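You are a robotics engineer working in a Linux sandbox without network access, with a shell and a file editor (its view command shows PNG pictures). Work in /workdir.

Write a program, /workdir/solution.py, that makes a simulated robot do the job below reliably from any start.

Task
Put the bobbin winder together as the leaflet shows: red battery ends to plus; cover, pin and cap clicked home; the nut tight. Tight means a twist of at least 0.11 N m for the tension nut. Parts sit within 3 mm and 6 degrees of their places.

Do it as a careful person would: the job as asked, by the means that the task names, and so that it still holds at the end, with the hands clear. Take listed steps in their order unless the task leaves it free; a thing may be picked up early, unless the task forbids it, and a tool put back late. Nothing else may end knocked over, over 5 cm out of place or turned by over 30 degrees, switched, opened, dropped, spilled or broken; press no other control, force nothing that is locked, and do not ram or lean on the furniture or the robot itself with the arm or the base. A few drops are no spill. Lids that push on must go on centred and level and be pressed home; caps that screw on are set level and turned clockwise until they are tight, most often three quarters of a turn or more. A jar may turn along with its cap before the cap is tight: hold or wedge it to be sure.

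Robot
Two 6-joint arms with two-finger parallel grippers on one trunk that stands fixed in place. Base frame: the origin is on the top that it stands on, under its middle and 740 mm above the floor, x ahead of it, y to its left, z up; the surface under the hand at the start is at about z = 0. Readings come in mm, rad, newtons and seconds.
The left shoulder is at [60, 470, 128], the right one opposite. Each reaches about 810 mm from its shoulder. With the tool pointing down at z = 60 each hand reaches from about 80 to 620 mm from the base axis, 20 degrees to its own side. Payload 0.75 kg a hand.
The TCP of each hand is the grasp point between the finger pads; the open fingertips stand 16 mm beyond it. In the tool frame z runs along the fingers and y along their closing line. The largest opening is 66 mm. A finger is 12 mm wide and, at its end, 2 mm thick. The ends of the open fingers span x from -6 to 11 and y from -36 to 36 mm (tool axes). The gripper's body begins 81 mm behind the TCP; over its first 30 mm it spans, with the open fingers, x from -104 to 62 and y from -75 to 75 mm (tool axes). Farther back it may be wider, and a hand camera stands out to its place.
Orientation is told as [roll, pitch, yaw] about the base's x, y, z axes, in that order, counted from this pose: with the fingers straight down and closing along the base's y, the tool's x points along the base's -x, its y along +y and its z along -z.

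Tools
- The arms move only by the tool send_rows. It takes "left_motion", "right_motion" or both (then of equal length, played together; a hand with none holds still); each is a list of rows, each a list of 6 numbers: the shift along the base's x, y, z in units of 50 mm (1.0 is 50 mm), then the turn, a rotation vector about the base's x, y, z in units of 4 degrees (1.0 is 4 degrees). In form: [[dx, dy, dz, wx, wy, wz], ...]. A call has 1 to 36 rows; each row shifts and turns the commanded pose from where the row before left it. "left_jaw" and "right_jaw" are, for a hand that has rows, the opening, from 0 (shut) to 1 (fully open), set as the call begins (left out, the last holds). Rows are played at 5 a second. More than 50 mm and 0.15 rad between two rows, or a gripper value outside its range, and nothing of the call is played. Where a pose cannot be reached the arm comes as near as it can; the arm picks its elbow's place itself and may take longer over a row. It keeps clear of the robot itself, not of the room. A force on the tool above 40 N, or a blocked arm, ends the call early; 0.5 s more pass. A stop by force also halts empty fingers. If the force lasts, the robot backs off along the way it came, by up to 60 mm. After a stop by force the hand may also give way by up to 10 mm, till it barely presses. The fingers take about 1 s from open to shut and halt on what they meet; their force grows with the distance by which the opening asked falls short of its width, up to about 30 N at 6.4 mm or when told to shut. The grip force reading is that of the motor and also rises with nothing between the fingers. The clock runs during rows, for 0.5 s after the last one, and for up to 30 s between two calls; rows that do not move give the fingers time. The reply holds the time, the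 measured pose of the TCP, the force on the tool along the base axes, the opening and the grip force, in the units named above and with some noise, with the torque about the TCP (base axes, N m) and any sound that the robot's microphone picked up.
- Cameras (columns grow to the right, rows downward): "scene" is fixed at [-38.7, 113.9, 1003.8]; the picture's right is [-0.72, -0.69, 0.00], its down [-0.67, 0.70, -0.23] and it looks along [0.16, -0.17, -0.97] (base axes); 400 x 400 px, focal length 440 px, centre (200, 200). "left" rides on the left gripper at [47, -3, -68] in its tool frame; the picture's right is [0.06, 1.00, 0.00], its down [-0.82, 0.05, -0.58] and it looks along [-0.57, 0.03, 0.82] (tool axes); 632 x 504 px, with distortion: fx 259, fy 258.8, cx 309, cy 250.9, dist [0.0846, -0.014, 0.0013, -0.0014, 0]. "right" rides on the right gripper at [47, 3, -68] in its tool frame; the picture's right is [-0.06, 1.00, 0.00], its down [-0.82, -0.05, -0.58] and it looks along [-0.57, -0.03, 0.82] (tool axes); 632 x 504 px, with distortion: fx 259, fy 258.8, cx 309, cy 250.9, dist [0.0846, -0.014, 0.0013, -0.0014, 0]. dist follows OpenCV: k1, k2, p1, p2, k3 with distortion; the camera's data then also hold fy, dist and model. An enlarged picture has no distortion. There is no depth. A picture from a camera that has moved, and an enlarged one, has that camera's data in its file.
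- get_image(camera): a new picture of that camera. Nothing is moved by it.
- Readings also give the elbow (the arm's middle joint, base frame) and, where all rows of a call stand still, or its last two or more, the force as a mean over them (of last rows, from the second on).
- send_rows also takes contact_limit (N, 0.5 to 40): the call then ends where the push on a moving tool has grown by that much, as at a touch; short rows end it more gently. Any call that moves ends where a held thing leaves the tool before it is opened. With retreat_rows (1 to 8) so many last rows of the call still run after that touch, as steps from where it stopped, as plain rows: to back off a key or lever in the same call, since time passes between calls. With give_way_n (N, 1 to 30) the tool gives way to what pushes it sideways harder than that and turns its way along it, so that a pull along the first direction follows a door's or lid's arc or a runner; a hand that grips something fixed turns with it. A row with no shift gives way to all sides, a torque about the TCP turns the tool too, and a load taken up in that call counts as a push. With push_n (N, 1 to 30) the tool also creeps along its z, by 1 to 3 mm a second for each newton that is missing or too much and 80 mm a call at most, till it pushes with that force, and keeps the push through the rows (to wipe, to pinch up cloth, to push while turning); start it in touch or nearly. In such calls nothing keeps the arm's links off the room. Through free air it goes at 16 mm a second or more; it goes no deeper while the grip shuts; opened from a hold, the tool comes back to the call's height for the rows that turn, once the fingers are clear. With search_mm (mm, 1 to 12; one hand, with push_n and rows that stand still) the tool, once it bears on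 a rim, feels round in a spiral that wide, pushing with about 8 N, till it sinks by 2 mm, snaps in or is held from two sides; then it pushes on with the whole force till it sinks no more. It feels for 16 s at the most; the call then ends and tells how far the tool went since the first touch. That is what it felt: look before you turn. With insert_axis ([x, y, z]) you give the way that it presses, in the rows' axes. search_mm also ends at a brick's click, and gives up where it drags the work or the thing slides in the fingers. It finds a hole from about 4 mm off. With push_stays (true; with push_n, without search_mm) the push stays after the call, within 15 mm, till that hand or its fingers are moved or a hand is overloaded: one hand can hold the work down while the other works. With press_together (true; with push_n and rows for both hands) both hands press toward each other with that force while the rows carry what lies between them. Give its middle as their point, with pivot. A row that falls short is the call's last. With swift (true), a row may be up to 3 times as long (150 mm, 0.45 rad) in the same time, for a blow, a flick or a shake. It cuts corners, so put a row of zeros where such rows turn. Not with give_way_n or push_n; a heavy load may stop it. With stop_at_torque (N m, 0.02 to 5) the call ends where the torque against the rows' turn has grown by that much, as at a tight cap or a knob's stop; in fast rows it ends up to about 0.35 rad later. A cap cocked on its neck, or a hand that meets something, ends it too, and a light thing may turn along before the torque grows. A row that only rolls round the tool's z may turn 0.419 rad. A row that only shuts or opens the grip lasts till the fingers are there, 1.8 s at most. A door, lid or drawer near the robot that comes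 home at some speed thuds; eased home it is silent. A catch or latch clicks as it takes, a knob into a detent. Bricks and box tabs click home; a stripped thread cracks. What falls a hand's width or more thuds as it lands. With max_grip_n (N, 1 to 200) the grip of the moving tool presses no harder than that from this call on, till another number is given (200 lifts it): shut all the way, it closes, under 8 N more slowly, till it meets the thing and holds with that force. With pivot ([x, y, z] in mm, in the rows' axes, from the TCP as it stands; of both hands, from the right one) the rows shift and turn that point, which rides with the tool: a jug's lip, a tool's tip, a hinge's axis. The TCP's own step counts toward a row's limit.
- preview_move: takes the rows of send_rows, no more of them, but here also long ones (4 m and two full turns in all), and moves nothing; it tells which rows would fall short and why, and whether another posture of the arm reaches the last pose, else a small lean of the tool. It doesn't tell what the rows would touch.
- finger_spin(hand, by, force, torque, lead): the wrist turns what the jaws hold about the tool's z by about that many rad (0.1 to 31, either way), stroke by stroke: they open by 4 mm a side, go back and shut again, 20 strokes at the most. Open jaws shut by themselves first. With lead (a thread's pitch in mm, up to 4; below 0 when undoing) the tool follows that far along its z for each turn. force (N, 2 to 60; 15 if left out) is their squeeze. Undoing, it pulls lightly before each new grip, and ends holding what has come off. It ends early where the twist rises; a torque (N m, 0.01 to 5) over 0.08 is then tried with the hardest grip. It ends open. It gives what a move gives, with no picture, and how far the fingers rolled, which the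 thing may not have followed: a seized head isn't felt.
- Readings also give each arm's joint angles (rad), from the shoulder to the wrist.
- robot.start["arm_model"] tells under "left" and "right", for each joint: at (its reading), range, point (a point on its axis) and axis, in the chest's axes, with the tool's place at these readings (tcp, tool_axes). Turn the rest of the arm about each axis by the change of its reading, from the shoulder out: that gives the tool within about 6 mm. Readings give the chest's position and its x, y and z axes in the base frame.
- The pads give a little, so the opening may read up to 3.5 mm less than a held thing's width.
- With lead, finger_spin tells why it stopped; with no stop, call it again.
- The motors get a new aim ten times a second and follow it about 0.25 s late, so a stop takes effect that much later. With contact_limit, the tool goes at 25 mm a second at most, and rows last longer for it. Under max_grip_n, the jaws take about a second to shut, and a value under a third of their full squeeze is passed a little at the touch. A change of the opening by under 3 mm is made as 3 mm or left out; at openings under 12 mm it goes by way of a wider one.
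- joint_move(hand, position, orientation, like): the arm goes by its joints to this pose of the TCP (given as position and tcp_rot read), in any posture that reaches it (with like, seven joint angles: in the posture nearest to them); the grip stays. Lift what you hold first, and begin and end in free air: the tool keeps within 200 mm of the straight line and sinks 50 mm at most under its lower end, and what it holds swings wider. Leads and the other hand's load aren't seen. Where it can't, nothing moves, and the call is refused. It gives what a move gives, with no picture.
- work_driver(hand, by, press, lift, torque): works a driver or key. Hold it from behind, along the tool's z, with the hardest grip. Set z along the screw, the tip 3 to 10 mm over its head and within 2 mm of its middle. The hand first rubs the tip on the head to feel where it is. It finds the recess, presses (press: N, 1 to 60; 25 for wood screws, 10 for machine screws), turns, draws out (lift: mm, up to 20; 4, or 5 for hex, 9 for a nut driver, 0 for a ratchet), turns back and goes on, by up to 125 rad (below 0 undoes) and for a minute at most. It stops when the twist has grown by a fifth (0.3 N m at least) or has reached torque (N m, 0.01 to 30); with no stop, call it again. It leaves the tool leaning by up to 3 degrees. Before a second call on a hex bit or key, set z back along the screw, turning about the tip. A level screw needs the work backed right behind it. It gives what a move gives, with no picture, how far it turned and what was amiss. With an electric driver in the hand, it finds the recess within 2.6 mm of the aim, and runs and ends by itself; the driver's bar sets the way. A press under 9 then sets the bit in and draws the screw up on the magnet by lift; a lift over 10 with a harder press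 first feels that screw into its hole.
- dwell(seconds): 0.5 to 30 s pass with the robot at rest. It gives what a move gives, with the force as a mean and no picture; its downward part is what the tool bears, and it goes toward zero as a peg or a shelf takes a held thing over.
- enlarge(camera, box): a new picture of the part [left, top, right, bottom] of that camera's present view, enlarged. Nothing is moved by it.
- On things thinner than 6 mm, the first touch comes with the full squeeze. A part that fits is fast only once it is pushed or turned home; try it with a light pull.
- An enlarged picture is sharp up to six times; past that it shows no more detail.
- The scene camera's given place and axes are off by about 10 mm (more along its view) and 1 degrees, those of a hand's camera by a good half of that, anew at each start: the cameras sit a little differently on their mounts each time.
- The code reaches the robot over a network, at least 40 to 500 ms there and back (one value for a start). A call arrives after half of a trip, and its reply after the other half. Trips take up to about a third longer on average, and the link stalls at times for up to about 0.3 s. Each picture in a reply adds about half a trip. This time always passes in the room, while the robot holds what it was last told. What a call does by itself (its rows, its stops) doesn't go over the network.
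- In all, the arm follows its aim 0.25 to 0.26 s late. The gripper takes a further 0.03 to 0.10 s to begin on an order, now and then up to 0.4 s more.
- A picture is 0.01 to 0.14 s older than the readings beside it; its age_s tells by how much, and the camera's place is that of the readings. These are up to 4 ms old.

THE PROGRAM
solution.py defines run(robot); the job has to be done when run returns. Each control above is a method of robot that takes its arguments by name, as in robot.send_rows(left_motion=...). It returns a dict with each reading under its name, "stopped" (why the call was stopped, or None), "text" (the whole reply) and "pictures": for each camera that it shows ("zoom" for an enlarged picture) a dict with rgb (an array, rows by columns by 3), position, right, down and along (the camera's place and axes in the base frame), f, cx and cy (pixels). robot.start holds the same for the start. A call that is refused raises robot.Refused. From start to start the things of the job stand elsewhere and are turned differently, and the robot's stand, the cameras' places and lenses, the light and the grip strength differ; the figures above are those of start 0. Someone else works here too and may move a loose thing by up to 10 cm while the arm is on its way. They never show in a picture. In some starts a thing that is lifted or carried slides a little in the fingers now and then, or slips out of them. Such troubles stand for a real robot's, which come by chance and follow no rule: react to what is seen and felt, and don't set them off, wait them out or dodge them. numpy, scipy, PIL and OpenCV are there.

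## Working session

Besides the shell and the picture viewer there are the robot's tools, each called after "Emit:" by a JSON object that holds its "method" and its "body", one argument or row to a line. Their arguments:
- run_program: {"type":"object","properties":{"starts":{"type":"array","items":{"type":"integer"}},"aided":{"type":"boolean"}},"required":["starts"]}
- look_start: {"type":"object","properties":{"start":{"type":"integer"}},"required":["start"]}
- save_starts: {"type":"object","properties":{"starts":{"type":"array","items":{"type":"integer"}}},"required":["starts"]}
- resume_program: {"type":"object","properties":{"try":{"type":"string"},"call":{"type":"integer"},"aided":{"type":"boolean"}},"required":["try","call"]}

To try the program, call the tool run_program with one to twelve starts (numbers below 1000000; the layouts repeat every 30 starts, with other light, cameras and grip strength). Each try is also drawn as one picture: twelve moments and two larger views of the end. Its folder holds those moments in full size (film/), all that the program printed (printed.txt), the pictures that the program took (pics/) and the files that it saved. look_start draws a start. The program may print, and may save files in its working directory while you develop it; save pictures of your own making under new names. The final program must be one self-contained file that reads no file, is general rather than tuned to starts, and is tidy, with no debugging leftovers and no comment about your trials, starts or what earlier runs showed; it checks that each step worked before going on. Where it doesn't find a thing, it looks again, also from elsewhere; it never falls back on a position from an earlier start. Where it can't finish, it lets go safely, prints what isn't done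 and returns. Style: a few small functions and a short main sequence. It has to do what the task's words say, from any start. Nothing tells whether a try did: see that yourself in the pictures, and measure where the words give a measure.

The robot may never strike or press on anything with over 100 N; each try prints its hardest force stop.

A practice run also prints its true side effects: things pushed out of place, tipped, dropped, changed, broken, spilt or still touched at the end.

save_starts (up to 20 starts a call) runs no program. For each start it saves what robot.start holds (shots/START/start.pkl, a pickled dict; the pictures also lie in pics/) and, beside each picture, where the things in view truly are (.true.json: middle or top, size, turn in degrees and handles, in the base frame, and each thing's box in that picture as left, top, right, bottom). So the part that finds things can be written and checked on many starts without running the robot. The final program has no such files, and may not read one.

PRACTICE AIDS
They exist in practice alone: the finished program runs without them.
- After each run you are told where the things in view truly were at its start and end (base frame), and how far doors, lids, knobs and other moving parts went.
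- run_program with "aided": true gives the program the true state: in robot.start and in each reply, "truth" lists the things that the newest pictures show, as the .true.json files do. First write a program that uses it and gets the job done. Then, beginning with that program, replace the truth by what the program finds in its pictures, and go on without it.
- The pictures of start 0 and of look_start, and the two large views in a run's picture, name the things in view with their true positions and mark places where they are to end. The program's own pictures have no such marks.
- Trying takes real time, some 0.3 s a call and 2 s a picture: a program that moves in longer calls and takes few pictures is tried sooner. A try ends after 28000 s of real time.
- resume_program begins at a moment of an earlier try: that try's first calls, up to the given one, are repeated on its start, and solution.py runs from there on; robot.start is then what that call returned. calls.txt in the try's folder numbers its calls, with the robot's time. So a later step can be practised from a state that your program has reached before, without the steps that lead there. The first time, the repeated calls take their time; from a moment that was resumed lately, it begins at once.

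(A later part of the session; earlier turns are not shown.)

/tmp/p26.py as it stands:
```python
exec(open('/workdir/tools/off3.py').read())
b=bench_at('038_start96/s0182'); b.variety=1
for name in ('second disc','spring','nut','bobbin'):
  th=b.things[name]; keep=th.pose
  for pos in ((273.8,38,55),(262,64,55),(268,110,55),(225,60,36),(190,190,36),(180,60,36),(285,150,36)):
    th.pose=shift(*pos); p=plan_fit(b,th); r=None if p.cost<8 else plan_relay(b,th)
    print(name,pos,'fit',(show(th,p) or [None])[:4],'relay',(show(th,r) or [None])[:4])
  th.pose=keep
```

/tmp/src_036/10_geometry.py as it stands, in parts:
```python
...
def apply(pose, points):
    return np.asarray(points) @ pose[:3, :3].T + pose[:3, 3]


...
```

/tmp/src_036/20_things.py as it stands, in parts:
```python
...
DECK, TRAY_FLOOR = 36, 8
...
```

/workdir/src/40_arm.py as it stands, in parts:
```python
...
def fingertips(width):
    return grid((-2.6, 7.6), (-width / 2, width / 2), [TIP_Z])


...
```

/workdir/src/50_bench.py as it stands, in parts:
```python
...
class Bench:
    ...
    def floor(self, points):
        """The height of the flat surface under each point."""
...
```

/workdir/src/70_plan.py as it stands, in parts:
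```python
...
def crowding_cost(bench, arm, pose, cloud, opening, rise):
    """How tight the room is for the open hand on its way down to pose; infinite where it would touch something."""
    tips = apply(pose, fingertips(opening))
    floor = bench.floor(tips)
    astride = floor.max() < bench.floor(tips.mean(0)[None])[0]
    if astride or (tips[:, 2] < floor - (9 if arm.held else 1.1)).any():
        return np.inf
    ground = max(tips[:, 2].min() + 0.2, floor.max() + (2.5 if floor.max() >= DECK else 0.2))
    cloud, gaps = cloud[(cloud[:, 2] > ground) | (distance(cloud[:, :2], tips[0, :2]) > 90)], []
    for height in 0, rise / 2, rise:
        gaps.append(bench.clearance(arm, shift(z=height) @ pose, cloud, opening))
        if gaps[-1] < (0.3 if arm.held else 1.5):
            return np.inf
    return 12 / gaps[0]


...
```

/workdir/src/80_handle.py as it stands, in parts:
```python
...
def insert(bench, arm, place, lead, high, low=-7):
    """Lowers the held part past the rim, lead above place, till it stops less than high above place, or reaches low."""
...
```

```bash
cd /workdir; cat > /tmp/e10.py <<'EOF'
import sys; sys.path.insert(0,'/workdir/tools'); from sub import *
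sub('70_plan.py','''    astride = floor.max() < bench.floor(tips.mean(0)[None])[0]
    if astride or (tips''','''    # Fingers that come down on both sides of the cover would grip it instead of what lies on it.
    astride = bench.floor(apply(pose, fingertips(opening + 12))).max() <= DECK < bench.floor(tips.mean(0)[None])[0]
    if astride or (tips''')
EOF
python /tmp/e10.py; python /tmp/p26.py | sed 's/np.float64//g; s/array//g' | head -3; tools/build.sh t7
```

```text
second disc (273.8, 38, 55) fit ('left', (1.6), ([275.,  36.,  71.]), ([ 0., -0., -1.])) relay [None]
second disc (262, 64, 55) fit ('left', (1.5), ([264.,  62.,  71.]), ([ 0., -0., -1.])) relay [None]
second disc (268, 110, 55) fit ('left', (1.8), ([270., 108.,  71.]), ([ 0., -0., -1.])) relay [None]
1878 solution.py
```

Emit:
{"method": "resume_program", "body": {
  "try": "036_start96",
  "call": 671
}}

```text
start 96: the program ran to its end; ended at 1528 s after 336 calls; force stops 0; side effects: none; picture: runs/039_start96/film.png
truly, at the start (base frame, mm): bobbin winder body middle [227.0, 104.0, 42.0], turned -93.0 degrees; battery middle [247.0, -112.0, 15.0], turned 122.0 degrees; battery middle [192.0, -115.0, 15.0], turned 122.0 degrees; spool rest middle [374.0, -162.0, 19.0], turned -88.0 degrees; piecing thread spool middle [377.0, -16.0, 28.0], turned 121.0 degrees; tension disc middle [306.0, -100.0, 18.0], turned -88.0 degrees; tension disc middle [308.0, -150.0, 18.0], turned -88.0 degrees; tension spring middle [276.0, -239.0, 15.0], turned 2.0 degrees; large bobbin middle [314.0, -300.0, 20.0], turned -88.0 degrees; battery cover middle [209.0, -271.0, 18.0], turned -111.0 degrees; spool pin middle [379.0, -297.0, 57.0], turned -88.0 degrees; spool cap middle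 [464.0, -326.0, 8.0], turned -8.0 degrees; tension nut middle [312.0, -250.0, 16.0], turned -88.0 degrees; bobbin winder leaflet middle [544.0, -34.0, 133.0], turned -92.0 degrees; grey parts tray middle [285.0, -201.0, 13.0], turned -88.0 degrees
truly, at the end (base frame, mm): bobbin winder body middle [225.0, 105.0, 42.0], turned -94.0 degrees; spool rest middle [241.0, 184.0, 54.0], turned -50.0 degrees; piecing thread spool middle [241.0, 183.0, 85.0], turned 131.0 degrees; tension disc middle [191.0, 112.0, 52.0], turned 172.0 degrees; large bobbin middle [186.0, 33.0, 52.0], turned 112.0 degrees; battery cover middle [258.0, 62.0, 46.0], turned 86.0 degrees; spool cap middle [241.0, 184.0, 121.0], turned -148.0 degrees; tension nut middle [192.0, 112.0, 75.0], turned -88.0 degrees; grey parts tray middle [285.0, -201.0, 13.0], turned -88.0 degrees; bobbin winder leaflet middle [544.0, -34.0, 133.0], turned -92.0 degrees
```

```bash
cd /workdir && cat tools/build.sh && tools/build.sh full && wc -l solution.py && awk 'length>120' solution.py | head && tail -30 runs/039_start96/log.txt
```

```text
#!/bin/bash
# build.sh [dev tail]: joins src/[0-9]*.py (and the dev files) into solution.py
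cd /workdir
if [ -n "$1" ]; then cat src/[0-9]*.py src/dev_common.py src/dev_$1.py > solution.py; else cat src/[0-9]*.py > solution.py; fi
python -m py_compile solution.py && wc -l solution.py
1871 solution.py
1871 solution.py
def pack(v): return dict(png=cv2.imencode('.png', v.raw)[1], focal=v.focal, centre=v.centre, dist=v.distortion, eye=v.eye, joints=getattr(v, 'joints', None), screens=[([(p.colour, p.corners) for p in m], pose) for m, pose in v.screens])
        before = [x.pose for x in a if isinstance(x, Thing)] or [a[0].body.pose if isinstance(a[0], Bench) else None]; FITS.clear(); t = time.process_time()
            print(f'  [{SHOT[0]:03d}] {name} {cam.name[0]} {th} q={q:.2f} s={share_shown(views[-1], model, pose):.1f} at {N(pose[:3, 3])} tilt {np.degrees(np.arccos(min(1, pose[2, 2]))):.1f} d={N(d)}')
            pickle.dump(dict(kind=name, thing=th, arm=cam.name, views=[pack(v) for v in views], guess=guess, pose=pose, q=q, tool=getattr(cam, 'pose', None), before=before, marks=[(t.name, t.pose) for t in a[0].things.values()] if isinstance(a[0], Bench) else None), open(f'f{SHOT[0]:03d}.pkl', 'wb'))
            cv2.imwrite(f'f{SHOT[0]:03d}.jpg', overlay(views[-1], [(model, pose, (255, 0, 255))], f'{SHOT[0]} {name} {th} {q:.2f}'))
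for n in ('calibrate_camera', 'calibrate_scene', 'sight', 'measure', 'measure_held', 'measure_body', 'measure_post'): traced(n)
        TILE[0] += 1; pickle.dump(dict(view=pack(v), around=around, cam=camera.name, marks=[(t.name, t.pose) for t in bench.things.values()]), open(f't{TILE[0]:03d}.pkl', 'wb'))
        r = f(*a, **k); print(f'{name}', *[x.name for x in a if isinstance(x, (Thing, Camera))], show(a, r), f't={NOW[0]:.0f} cpu={time.process_time():.0f} call={CALLS[0]}'); return r
noted('search_large', lambda a, r: where(a[2])); noted('search_small', lambda a, r: where(a[2])); noted('calibrate_arms', lambda a, r: (r, round(calibrate_joints(a[0]), 1) if a[0].sightings else 0))
    if plan.approach is not None: print('take', 'fit' if plan.fitting else 'relay', plan.arm.name, thing.name, round(plan.cost, 1), 'lean', round(np.degrees(np.arccos(min(1, -(thing.pose @ plan.approach)[2, 2])))), f't={NOW[0]:.0f} cpu={time.process_time():.0f}')
  [021] measure_body l  q=0.81 s=0.2 at (226.5,107,0.2) tilt 0.5 d=(-0.7,-1.9,0.1,-0.2,-0.3,-0.8)
  [022] measure l nut q=0.84 s=1.0 at (192.9,114.8,68.6) tilt 1.6 d=(-0.4,-0.6,0.1,-0.9,0.6,0)
install nut  t=1376 cpu=19 call=234
-- advance bobbin call 234 t=1376
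take relay right bobbin 2.3 lean 0 t=1376 cpu=22
  [023] measure r bobbin q=0.80 s=1.0 at (317.1,-298.5,14.1) tilt 0.0 d=(-1.4,-0.6,0.1,0,0,0)
    lower r (0.9,-0.1,16.3|2) (-0.0,-0.3,1.8|2) (0.4,1.0,0.2|3)
    width 24.3 25.2 22.6
-- advance bobbin call 245 t=1399
    width 24.3 25.2 22.3
  [024] measure_held r bobbin q=0.86 s=0.8 at (325.6,11.8,40.7) tilt 0.4 d=(-0.5,-0.1,1.4,-0.2,0,0)
    lower r (-0.1,-0.4,11.8|2) (0.2,-0.4,4.1|8) (0.2,-0.3,4.1|12)
set_down right  t=1416 cpu=24 call=254
-- advance bobbin call 254 t=1416
take fit left bobbin 2.1 lean 0 t=1416 cpu=24
  [025] measure l bobbin q=0.90 s=1.0 at (323.4,13.3,0.1) tilt 0.0 d=(-3.1,0.8,0.1,0,0,0)
    lower l (0.5,0.8,17.1|2) (0.2,-0.4,1.8|1) (-0.8,-0.7,0.5|7)
    width 24.3 25.2 21.5
-- advance bobbin call 266 t=1438
    width 24.3 25.2 22.5
  [026] measure_held l bobbin q=0.90 s=0.8 at (187.4,36.1,102.5) tilt 0.9 d=(-0.7,0,0.7,-0.1,0.1,0)
  [027] measure_body l  q=0.74 s=0.2 at (227.1,106.8,0.9) tilt 0.1 d=(0.1,0.6,0.7,0.6,0.3,-0.1)
  [028] measure_post l  q=0.93 s=1.0 at (187.3,34.4,62.7) tilt 0.2 d=(0.1,-0.2,0,0,0,0)
    lower l (-0.4,0.0,19.8|3) (-0.0,0.1,17.8|3) (0.7,0.2,16.0|4) (0.8,0.6,13.6|2) (0.9,0.6,13.0|3) (0.9,0.1,11.5|2) (0.6,0.3,9.8|1) (0.9,-0.7,7.8|3) (1.1,-0.5,5.9|12)
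    lower l (0.4,-0.0,21.1|5) (0.6,-0.1,19.6|7) (0.4,0.6,16.0|1) (0.7,0.7,15.0|3) (0.2,0.7,14.0|2) (0.4,0.9,12.3|2) (0.5,1.0,11.2|2) (0.5,0.8,7.2|3) (0.6,1.0,6.2|9) (0.7,0.5,5.7|14)
    lower l (-0.3,0.5,21.7|9) (1.2,-1.2,19.6|6) (0.8,-1.2,16.6|2) (1.1,-1.2,14.8|3) (1.0,-1.1,13.6|4) (1.0,-1.3,13.0|2) (1.0,-1.3,12.5|3) (1.0,-1.2,9.8|3) (1.0,-1.3,6.2|3) (1.0,-1.4,5.4|14) (1.1,-1.6,5.0|15) (1.1,-1.9,3.7|15) (1.1,-2.0,3.5|14) (1.2,-2.7,2.0|15)
  [029] measure l bobbin q=1.00 s=1.0 at (187.3,34.4,46.7) tilt 0.1 d=(0,-0.1,0,0,0,0)
install bobbin  t=1517 cpu=26 call=333
The bobbin winder is put together.
  real 772 cpu 26 sim 1527.5 {'get_image': (8, 9), 'joint_move': (25, 22), 'enlarge': (49, 47), 'send_rows': (254, 668)}
```

```bash
cd /workdir && cat src/10_geometry.py src/20_things.py src/30_vision.py
```

```text
"""Puts the bobbin winder together.

The left arm does the fitting; the right arm passes it the parts that lie out of its reach.
Things are found and measured by fitting the outlines of convex models to the hand cameras'
pictures. Lengths are in mm and angles in rad, and poses are 4 x 4 matrices in the base frame.
"""
import itertools
from collections import namedtuple
from contextlib import suppress
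from functools import cached_property, lru_cache

import cv2
import numpy as np
from numpy.linalg import inv, norm
from scipy.optimize import least_squares
from scipy.spatial import ConvexHull
from scipy.spatial.transform import Rotation

DEG = np.pi / 180


class Setback(Exception):
    """A step did not work out."""


# ---------------------------------------------------------------- geometry

def shift(x=0, y=0, z=0):
    pose = np.eye(4)
    pose[:3, 3] = x, y, z
    return pose


def turn(x=0, y=0, z=0):
    pose = np.eye(4)
    pose[:3, :3] = cv2.Rodrigues(np.array([x, y, z], float))[0]
    return pose


def twist(six):
    """The pose made of a shift and a rotation vector."""
    return shift(*six[:3]) @ turn(*six[3:])


def change(start, end):
    """The shift and the rotation vector that lead from one pose to another."""
    spin = Rotation.from_matrix(end[:3, :3] @ start[:3, :3].T).as_rotvec()
    return np.r_[end[:3, 3] - start[:3, 3], spin]


def apply(pose, points):
    return np.asarray(points) @ pose[:3, :3].T + pose[:3, 3]


def yaw_of(pose):
    return np.arctan2(pose[1, 0], pose[0, 0])


def unit(vectors):
    return vectors / (norm(vectors, axis=-1, keepdims=True) + 1e-12)


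def distance(points, point):
    ways = points - point
    return np.sqrt(np.einsum("ij,ij->i", ways, ways))


def grid(*axes):
    return np.stack(np.meshgrid(*axes, indexing="ij"), -1).reshape(-1, len(axes))


def span(reach, step):
    return np.arange(-(reach // step), reach // step + 1) * step


def square(reach, step):
    return grid(span(reach, step), span(reach, step), [0.0])


def levelled(pose, height=0):
    return shift(*pose[:2, 3], height) @ turn(z=yaw_of(pose))


class Piece:
    """A convex piece of one colour; with no colour it only hides things and stands in the way."""

    def __init__(self, colour, corners):
        self.colour, self.corners = colour, np.array(corners, float)
        hull = ConvexHull(self.corners)
        self.planes, self.triangles = hull.equations, hull.simplices
        self.walls = np.unique(hull.equations.round(6), axis=0)
        self.middle = self.corners.mean(0)
        self.radius = norm(self.corners - self.middle, axis=1).max()
        face, k = np.nonzero(hull.neighbors > np.arange(len(hull.simplices))[:, None])
        self.edge_faces = np.c_[face, hull.neighbors[face, k]]
        self.edge_ends = np.c_[hull.simplices[face, (k + 1) % 3], hull.simplices[face, (k + 2) % 3]]

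    def moved(self, pose):
        return Piece(self.colour, apply(pose, self.corners))

    def gap(self, points):
        return (points @ self.walls[:, :3].T + self.walls[:, 3]).max(1)

    def hit(self, eye, points):
        """Where the rays from eye (0) to points (1) enter the piece; infinite where they miss."""
        entry, rays = np.full(len(points), np.inf), points - eye
        near = norm(np.cross(rays, self.middle - eye), axis=1) < self.radius * norm(rays, axis=1)
        if near.any():
            slope = rays[near] @ self.walls[:, :3].T + 1e-12
            cross = -(self.walls[:, :3] @ eye + self.walls[:, 3]) / slope
            first = np.where(slope < 0, cross, 0).max(1)
            entry[near] = np.where(first < np.where(slope > 0, cross, np.inf).min(1), first, np.inf)
        return entry

    @cached_property
    def cloud(self):
        """Points spread over the surface."""
        step, points = np.clip(self.radius / 18, 2, 9), []
        for a, b, c in self.corners[self.triangles]:
            n = int(max(norm(a - b), norm(b - c), norm(c - a)) / step * 1.5) + 2
            u = grid(*[np.linspace(0, 1, n)] * 2)
            points.append(a + u[u.sum(1) < 1.001] @ np.array([b - a, c - a]))
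        points = np.vstack(points)
        return points[np.unique(np.round(points / step), axis=0, return_index=True)[1]]


def lathe(colour, profile, x=0, y=0):
    """A round piece with a profile of (radius, height) points."""
    around = np.arange(32) * np.pi / 16
    return Piece(colour, [(x + r * np.cos(a), y + r * np.sin(a), z) for r, z in profile for a in around])


def drum(colour, radius, bottom, top, x=0, y=0, bevel=0):
    profile = [(radius - bevel, bottom), (radius, bottom + bevel), (radius, top - bevel), (radius - bevel, top)]
    return lathe(colour, sorted(set(profile)), x, y)


def box(colour, middle, size, bevel=0):
    rounding = unit(grid(*[(0, 1)] * 3)[1:])
    return Piece(colour, [np.add(middle, side * (np.divide(size, 2) - bevel + bevel * way))
                          for side in grid(*[(-1, 1)] * 3) for way in rounding])


# ---------------------------------------------------------------- the things and their places

DECK, TRAY_FLOOR = 36, 8
SOCKET, STUD, SPINDLE = (-80, 10), (-5, -34), (75, -34)
# The posts that parts are threaded on: the radius, the bevel, and how far the top may be off its place.
POSTS = {SOCKET: (3.7, 1.4, 5.3), STUD: (3, 1, 1.3), SPINDLE: (3, 1.2, 1.3)}
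DOWN = turn(y=np.pi)


def bore(radius, z, colour="black"):
    return drum(colour, radius, z, z + 0.02)


def body_model():
    model = [box("white", (0, 0, DECK / 2), (240, 140, DECK), 4), drum("teal", 11, DECK, 50, *SOCKET),
             drum("teal", 10, DECK, 46, *STUD), drum("teal", 9, DECK, 46, *SPINDLE),
             lathe("metal", [(3, 46), (3, 82.5), (2, 84)], *STUD),
             lathe("metal", [(3, 46), (3, 60.5), (2, 62)], *SPINDLE)]
    model += [box("black", (40 + x, 36 + y, DECK + 3.5), (5.8, 2.9, 7))
              for x in (-47, -8.8, 8.8, 47) for y in (-9.15, 9.15)]
    model += [box("metal", (40 + x, 36, DECK + 6), (4, 14, 12)) for x in (-55.8, 0, 55.8)]
    for x in (0, -55.8):
        model += [box("black", (x + 54.6, 16.1, DECK), (8.1, 3.5, 0.1))]
        model += [box("black", (x + 80.7, 13.8, DECK), size) for size in ((7.8, 2.7, 0.1), (2.7, 7.8, 0.1))]
    return model


def tray_model():
    model = [box(None, (0, 0, 3.95), (279, 259, 7.9)), drum("wood", 10.5, TRAY_FLOOR, 25, 100, 90)]
    for side in (-1, 1):
        model += [box("wood", (0, side * 128, 10), (280, 4, 4)), box("wood", (0, side * 130, 4), (280, 0.1, 8)),
                  box("wood", (side * 138, 0, 10), (4, 260, 4)), box("wood", (side * 140, 0, 4), (0.1, 260, 8))]
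        model += [box("wood", (-90, y + side * 9, 9.5), (30, 4.8, 3)) for y in (-35, -90)]
    model += [drum("wood", 2.5, TRAY_FLOOR, 14, x, 25) for x in (0, 50)]
    stands = (-100, 90), (-35, 90), (-100, 25), (-50, 25), (100, 25)
    return model + [drum(None, *size, *stand) for size in ((8, TRAY_FLOOR, 14), (3, 14, 22)) for stand in stands]


def leaflet_model():
    sheet = [(x, y + back, z) for x in (-210, 210) for y, z in ((-96, 0), (52, 265)) for back in (0, 2)]
    easel = [(x, y, z) for x in (-190, 190) for y, z in ((-85, 0), (94, 0), (45, 235))]
    return [Piece("white", sheet), Piece(None, easel)]


class Thing:
    """Something on the table. Its frame has the origin in the middle of its underside.

    A part is gripped across its width at the height bite, the fingertips going depth beyond that.
    """

    def __init__(self, name, model, width=0, bite=0, depth=0, symmetry="round", squeeze=25):
        self.name, self.model, self.symmetry = name, model, symmetry
        self.width, self.bite, self.depth, self.squeeze = width, bite, depth, squeeze
        self.corners = np.vstack([piece.corners for piece in model])
        self.height = self.corners[:, 2].max()
        self.pose = self.seat = None
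        self.missed, self.aside = [], False

    @cached_property
    def cloud(self):
        return np.vstack([piece.cloud for piece in self.model])

    def width_in(self, hold):
        """The width between the fingers; a battery may also be held by its ends."""
        return np.ptp(self.corners[:, 0]) + 1 if self.symmetry == "roll" and abs(hold[0, 1]) > 0.7 else self.width


def make_things():
    along_x = shift(z=7) @ turn(y=np.pi / 2)
    battery = [drum("black", 7, -25, 8).moved(along_x), drum("red", 7, 8, 24).moved(along_x)]
    disc = [lathe("metal", [(11.3, 0), (12.65, 2), (11.3, 4)]), bore(11.3, 4, "metal"), bore(4.1, 4.02, "metal")]
    spool = [drum("red", 17.8, 2.3, 53.7), drum("metal", 19, 0, 2.3), drum("metal", 19, 53.7, 56),
             bore(5.2, 56, "metal")]
    cap = [drum("teal", 20, 0, 4, bevel=0.6), drum("teal", 8.7, 4, 16, bevel=0.6), bore(4.1, 16)]
    nut = [drum("black", 13.1, 5, 15, bevel=0.5), drum(None, 9.5, 0, 5), bore(3.9, 15, "metal")]
    bobbin = [drum("blue", 12.7, 0, 1), drum(None, 6, 1, 10), drum("blue", 12.7, 10, 11), bore(3.8, 11)]
    things = [
        Thing("body", body_model(), symmetry=None), Thing("tray", tray_model(), symmetry=None),
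        Thing("leaflet", leaflet_model(), symmetry=None),
        Thing("first battery", battery, 14, 7, 3.5, "roll"), Thing("second battery", battery, 14, 7, 3.5, "roll"),
        Thing("cover", [box("teal", (0, 0, 9.5), (123, 28.6, 19), 0.5)], 28.6, 13, 7, "half"),
        Thing("pin", [drum("metal", 3.7, 0, 98, bevel=1.4), bore(2.3, 98, "metal")], 7.4, 80, 10),
        Thing("rest", [drum("yellow", 23, 0, 7, bevel=0.8), bore(5.3, 7, "metal")], 46, 3.5, 5),
        Thing("spool", spool, 37, 46, 10), Thing("cap", cap, 17.4, 11, 5),
        Thing("first disc", disc, 25, 2, 4), Thing("second disc", disc, 25, 2, 4),
        Thing("spring", [drum("metal", 6.2, 0, 14, bevel=0.5), bore(4.8, 14, "metal")], 12.6, 8, 5, squeeze=15),
        Thing("nut", nut, 26.6, 10, 5), Thing("bobbin", bobbin, 25.2, 5.5, 7)]
    return {thing.name: thing for thing in things}


TRAY_PLACES = {"first battery": (-90, -35, 8), "second battery": (-90, -90, 8), "cover": (50, -65, 8),
               "pin": (100, 90, 8), "rest": (-35, 90, 15), "cap": (-100, 90, 15), "first disc": (-100, 25, 16),
               "second disc": (-50, 25, 16), "spring": (0, 25, 8), "nut": (50, 25, 8), "bobbin": (100, 25, 14)}

# In the leaflet's order: the part's place on the body, how far above it the part meets the rim of its seat,
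# and how far above it the part may stop before it is fastened or let go.
SEATS = {"first battery": ((12, 36, DECK), 12, 3), "second battery": ((68, 36, DECK), 12, 3),
         "cover": ((40, 36, DECK), 14, 3.5), "pin": ((*SOCKET, DECK), 14, 10), "rest": ((*SOCKET, 50), 84, 3.5),
         "spool": ((*SOCKET, 57), 77, 4), "cap": ((*SOCKET, 113), 21, 4), "first disc": ((*STUD, 46), 38, 3.5),
         "second disc": ((*STUD, 50), 34, 12), "spring": ((*STUD, 54), 30, 4), "nut": ((*STUD, 68), 16, 9),
         "bobbin": ((*SPINDLE, 46), 16, 3.5)}
CLICKED, SCREWED = ("cover", "pin", "cap"), ("nut",)


# ---------------------------------------------------------------- fitting models to pictures

# Weights on log red, green and blue that tell a colour from what lies behind it; metal may be lighter or darker.
TINTS = {"teal": (-1, 0.5, 0.5), "yellow": (0.5, 0.5, -1), "red": (1, -0.5, -0.5), "blue": (-1, 0, 1),
         "wood": (1, 0, -1), "grey": (0.7, -1.4, 0.7), "black": (-0.2, -0.2, -0.2), "white": (0.6, 0, 0),
         "metal": (0, 0, 0)}


class View:
    """A picture with its lens; eye is the camera's pose, and screens are the (model, pose) that may hide things."""

    def __init__(self, picture):
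        self.rgb = cv2.GaussianBlur(np.asarray(picture["rgb"], np.float32), (0, 0), 0.6)
        self.size = np.array(self.rgb.shape[1::-1])
        self.focal = np.array([picture["f"], picture.get("fy", picture["f"])])
        self.centre = np.array([picture["cx"], picture["cy"]]) - 0.5
        self.distortion = picture.get("dist", [0] * 5)
        self.eye, self.screens = np.eye(4), []

    def project(self, points):
        local = (points - self.eye[:3, 3]) @ self.eye[:3, :3]
        x, y = np.moveaxis(np.clip(local[..., :2] / np.maximum(local[..., 2:], 1e-3), -1.6, 1.6), -1, 0)
        k1, k2, p1, p2, k3 = self.distortion
        r = x * x + y * y
        radial = 1 + r * (k1 + r * (k2 + r * k3))
        bent = [x * radial + 2 * p1 * x * y + p2 * (r + 2 * x * x), y * radial + 2 * p2 * x * y + p1 * (r + 2 * y * y)]
        return np.stack(bent, -1) * self.focal + self.centre

    def inside(self, pixels):
        return ((pixels > 3) & (pixels < self.size - 4)).all(-1)

    def sample(self, pixels):
        return cv2.remap(self.rgb, pixels.astype(np.float32), None, cv2.INTER_LINEAR, borderMode=cv2.BORDER_REPLICATE)

    def scale(self, point):
        """Pixels to the mm at that point."""
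        return self.focal[0] / norm(point - self.eye[:3, 3])

    def shows(self, points):
        shown = self.inside(self.project(points))
        for model, pose in self.screens:
            back = inv(pose)
            eye, local = apply(back, self.eye[:3, 3]), apply(back, points)
            for piece in model:
                shown &= piece.hit(eye, local) > 1 - 0.7 / norm(local - eye, axis=1)
        return shown


def silhouette(piece, eye, step):
    """Points along the outline of a piece, step rad apart as seen from eye, with their outward normals."""
    facing = piece.planes[:, :3] @ eye + piece.planes[:, 3] > 0
    rim = facing[piece.edge_faces[:, 0]] != facing[piece.edge_faces[:, 1]]
    if not rim.any():
        return np.zeros((0, 3)), np.zeros((0, 3))
    a, b = piece.corners[piece.edge_ends[rim].T]
    normals = np.cross(unit(a - eye), unit(b - eye))
    along = np.r_[0, np.cumsum(norm(normals, axis=1))]
    normals = unit(normals) * np.sign(((a - piece.middle) * normals).sum(1))[:, None]
    count = int(np.clip(along[-1] / step, 10, 300))
    at = (np.arange(count) + 0.5) / count * along[-1]
    k = np.searchsorted(along, at) - 1
    return a[k] + (b - a)[k] * ((at - along[k]) / np.diff(along)[k])[:, None], normals[k]


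def outline(view, model, pose, step=4):
    """Rows of point, normal (both in the model's frame) and tint along those outlines that the model leaves open."""
    eye, rows = apply(inv(pose), view.eye[:3, 3]), []
    for index, piece in enumerate(model):
        if piece.colour:
            points, normals = silhouette(piece, eye, step / view.focal[0])
            rows.append(np.c_[points, normals, np.tile([*TINTS[piece.colour], index], (len(points), 1))])
    rows = np.vstack(rows)
    beside = rows[:, :3] + 0.3 * rows[:, 3:6]
    colours = np.array([piece.colour for piece in model])[rows[:, 9].astype(int)]
    # A white wall seen at a grazing angle mirrors the table, so its foot does not show.
    shown = (colours != "white") | (rows[:, 2] > 6) | (np.abs(rows[:, 5]) > 0.27)
    for index, piece in enumerate(model):
        limit = np.where((colours == piece.colour) & (colours != "metal"), 1e9, 1 - 0.5 / norm(beside - eye, axis=1))
        shown &= (piece.hit(eye, beside) > limit) | (rows[:, 9] == index)
    return rows[shown, :9]


def across(view, rows, pose):
    """The outline's pixels and the outward directions there."""
    points, normals = apply(pose, rows[:, :3]), rows[:, 3:6] @ pose[:3, :3].T
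    pixels = view.project(points)
    tangent = view.project(points + 0.05 * unit(np.cross(normals, points - view.eye[:3, 3]))) - pixels
    out = unit(tangent[:, ::-1] * (-1, 1))
    return pixels, out * np.sign(((view.project(points + 0.05 * normals) - pixels) * out).sum(1))[:, None]


def contrast(inner, outer, tints):
    """How well pairs of colours fit the inside and the outside of an outline."""
    step = np.log((inner + 12) / (outer + 12))
    return np.where(tints.any(-1), (step * tints).sum(-1), 0.6 * np.abs(step.mean(-1)))


def find_edges(view, model, pose, reach):
    """For points of the outline: the best edge within reach pixels, its direction and its weight."""
    rows = outline(view, model, pose)
    rows = rows[view.shows(apply(pose, rows[:, :3] + 0.3 * rows[:, 3:6]))]
    if not len(rows):
        return None
    pixels, out = across(view, rows, pose)
    offsets = span(reach + 2, 0.5)
    colours = view.sample(pixels[:, None] + out[:, None] * offsets[:, None])
    slope, offsets = norm(colours[:, :-4] - colours[:, 4:], axis=2), offsets[3:-3]
    score = np.minimum(contrast(colours[:, 1:-5], colours[:, 5:-1], rows[:, None, 6:]), 0.25)
    score *= (slope[:, 1:-1] >= slope[:, :-2]) & (slope[:, 1:-1] > slope[:, 2:])
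    score *= np.exp(-0.5 * (offsets / reach) ** 2)
    k, best = np.arange(len(rows)), score.argmax(1)
    a, b, c = (slope[k, best + i] for i in range(3))
    found = offsets[best] + np.clip(0.25 * (a - c) / np.minimum(a - 2 * b + c, -1e-6), -0.5, 0.5)
    return rows[:, :3], pixels + out * found[:, None], out, np.clip((score[k, best] - 0.02) / 0.08, 0, 1)


def fit(views, model, guess, doubt, reaches=(10, 6, 4, 2, 2)):
    """Pulls the model onto the edges; doubt is how far guess may be off along and about the model's axes.

    Returns the pose, the share of the outline that lies on edges, and the fit's information matrix.
    """
    move, prior = np.zeros(6), np.diag(np.array(doubt, float) ** -2)
    for reach in reaches:
        found = [(view, *edges) for view in views if (edges := find_edges(view, model, guess @ twist(move), reach))]
        if sum(len(edges[1]) for edges in found) < 8:
            return guess, 0, prior

        def misses(six):
            pose = guess @ twist(six)
            return np.concatenate([((view.project(apply(pose, points)) - pixels) * out).sum(1)
                                   for view, points, pixels, out, _ in found])

        weights = np.concatenate([edges[4] for edges in found])
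        for tight in 0.5 * 0.6 ** np.arange(4):
            miss = misses(move)
            slopes = np.stack([(misses(move + d) - miss) / 1e-4 for d in np.eye(6) * 1e-4], 1)
            trust = weights / (1 + (miss / (reach * tight + 0.4)) ** 2) ** 2
            information = slopes.T @ (slopes * trust[:, None]) + prior
            move = move - np.linalg.solve(information, slopes.T @ (trust * miss) + prior @ move)
    near = np.abs(misses(move)) < max(1.2, 0.42 * views[-1].scale(guess[:3, 3]))
    return guess @ twist(move), (weights * near).mean(), information


def sweep(view, model, pose, shifts, gap, count=60):
    """Scores the model's outline, with colours taken gap mm to either side, at each shift from pose."""
    rows = outline(view, model, pose, max(2, min(12, 2 * view.scale(pose[:3, 3]))))
    if not len(rows):
        return np.zeros(len(shifts))
    rows = rows[np.linspace(0, len(rows) - 1, min(count, len(rows))).astype(int)]
    points, out = apply(pose, rows[:, :3]), across(view, rows, pose)[1] * max(1.2, gap * view.scale(pose[:3, 3]))
    pixels = view.project(points + shifts[:, None])
    score = contrast(view.sample(pixels - out), view.sample(pixels + out), rows[:, 6:])
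    return (np.clip(score, -0.2, 0.25) * view.inside(pixels)).mean(1)


def candidates(view, model, poses, shifts, count, apart=8):
    """The likeliest poses among those given, each moved by any of a grid of shifts."""
    step, found = norm((shifts[1] - shifts[0])[:2]), []
    for pose in poses:
        scores = sweep(view, model, pose, shifts, 0.7 * step)
        for _ in range(max(2, count // len(poses))):
            best = scores.argmax()
            found.append((scores[best], shift(*shifts[best]) @ pose))
            scores[norm(shifts - shifts[best], axis=1) < max(apart, 3 * step)] = -1
    return [pose for _, pose in sorted(found, key=lambda pair: -pair[0])[:count]]


def share_shown(view, model, pose):
    rows = outline(view, model, pose)
    return view.shows(apply(pose, rows[:, :3] + 0.3 * rows[:, 3:6])).sum() / max(len(rows), 1)


def best_fit(view, model, guesses, doubt, reaches, pull=0):
    """The pose and the quality of the best fit from any of the guesses; each mm from the first guess costs pull."""
    def merit(pose, quality):
        return quality * share_shown(view, model, pose) - pull * norm((pose - guesses[0])[:3, 3])

    return max((fit([view], model, guess, doubt, reaches)[:2] for guess in guesses), key=lambda result: merit(*result))


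def told_camera(picture):
    pose = shift(*picture["position"])
    pose[:3, :3] = Rotation.from_matrix(np.c_[picture["right"], picture["down"], picture["along"]]).as_matrix()
    return pose


class Camera:
    """The fixed camera, and what the hands' cameras share with it."""

    held = None

    def __init__(self, robot, name):
        self.robot, self.name = robot, name
        self.plain = View(robot.start["pictures"][name])
        self.plain.eye = told_camera(robot.start["pictures"][name])

    def shoot(self, points):
        """A new picture, enlarged around these points if there are any."""
        if points is None:
            return self.robot.get_image(camera=self.name)["pictures"][self.name]
        pixels, size = self.plain.project(points), self.plain.size
        part = max((np.ptp(pixels, axis=0) / size).max(), self.plain.scale(points.mean(0)) / 4.5)
        half = size * np.clip(part, 1 / 6, 1) / 2
        middle = np.clip((pixels.min(0) + pixels.max(0)) / 2, half, size - half)
        corners = np.r_[middle - half, middle + half].round().astype(int).tolist()
        return self.robot.enlarge(camera=self.name, box=corners)["pictures"]["zoom"]

    def sees(self, points):
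        return self.plain.inside(self.plain.project(points)).any()

    def picture(self, points=None):
        view = View(self.shoot(points))
        view.eye = self.plain.eye
        return view
```

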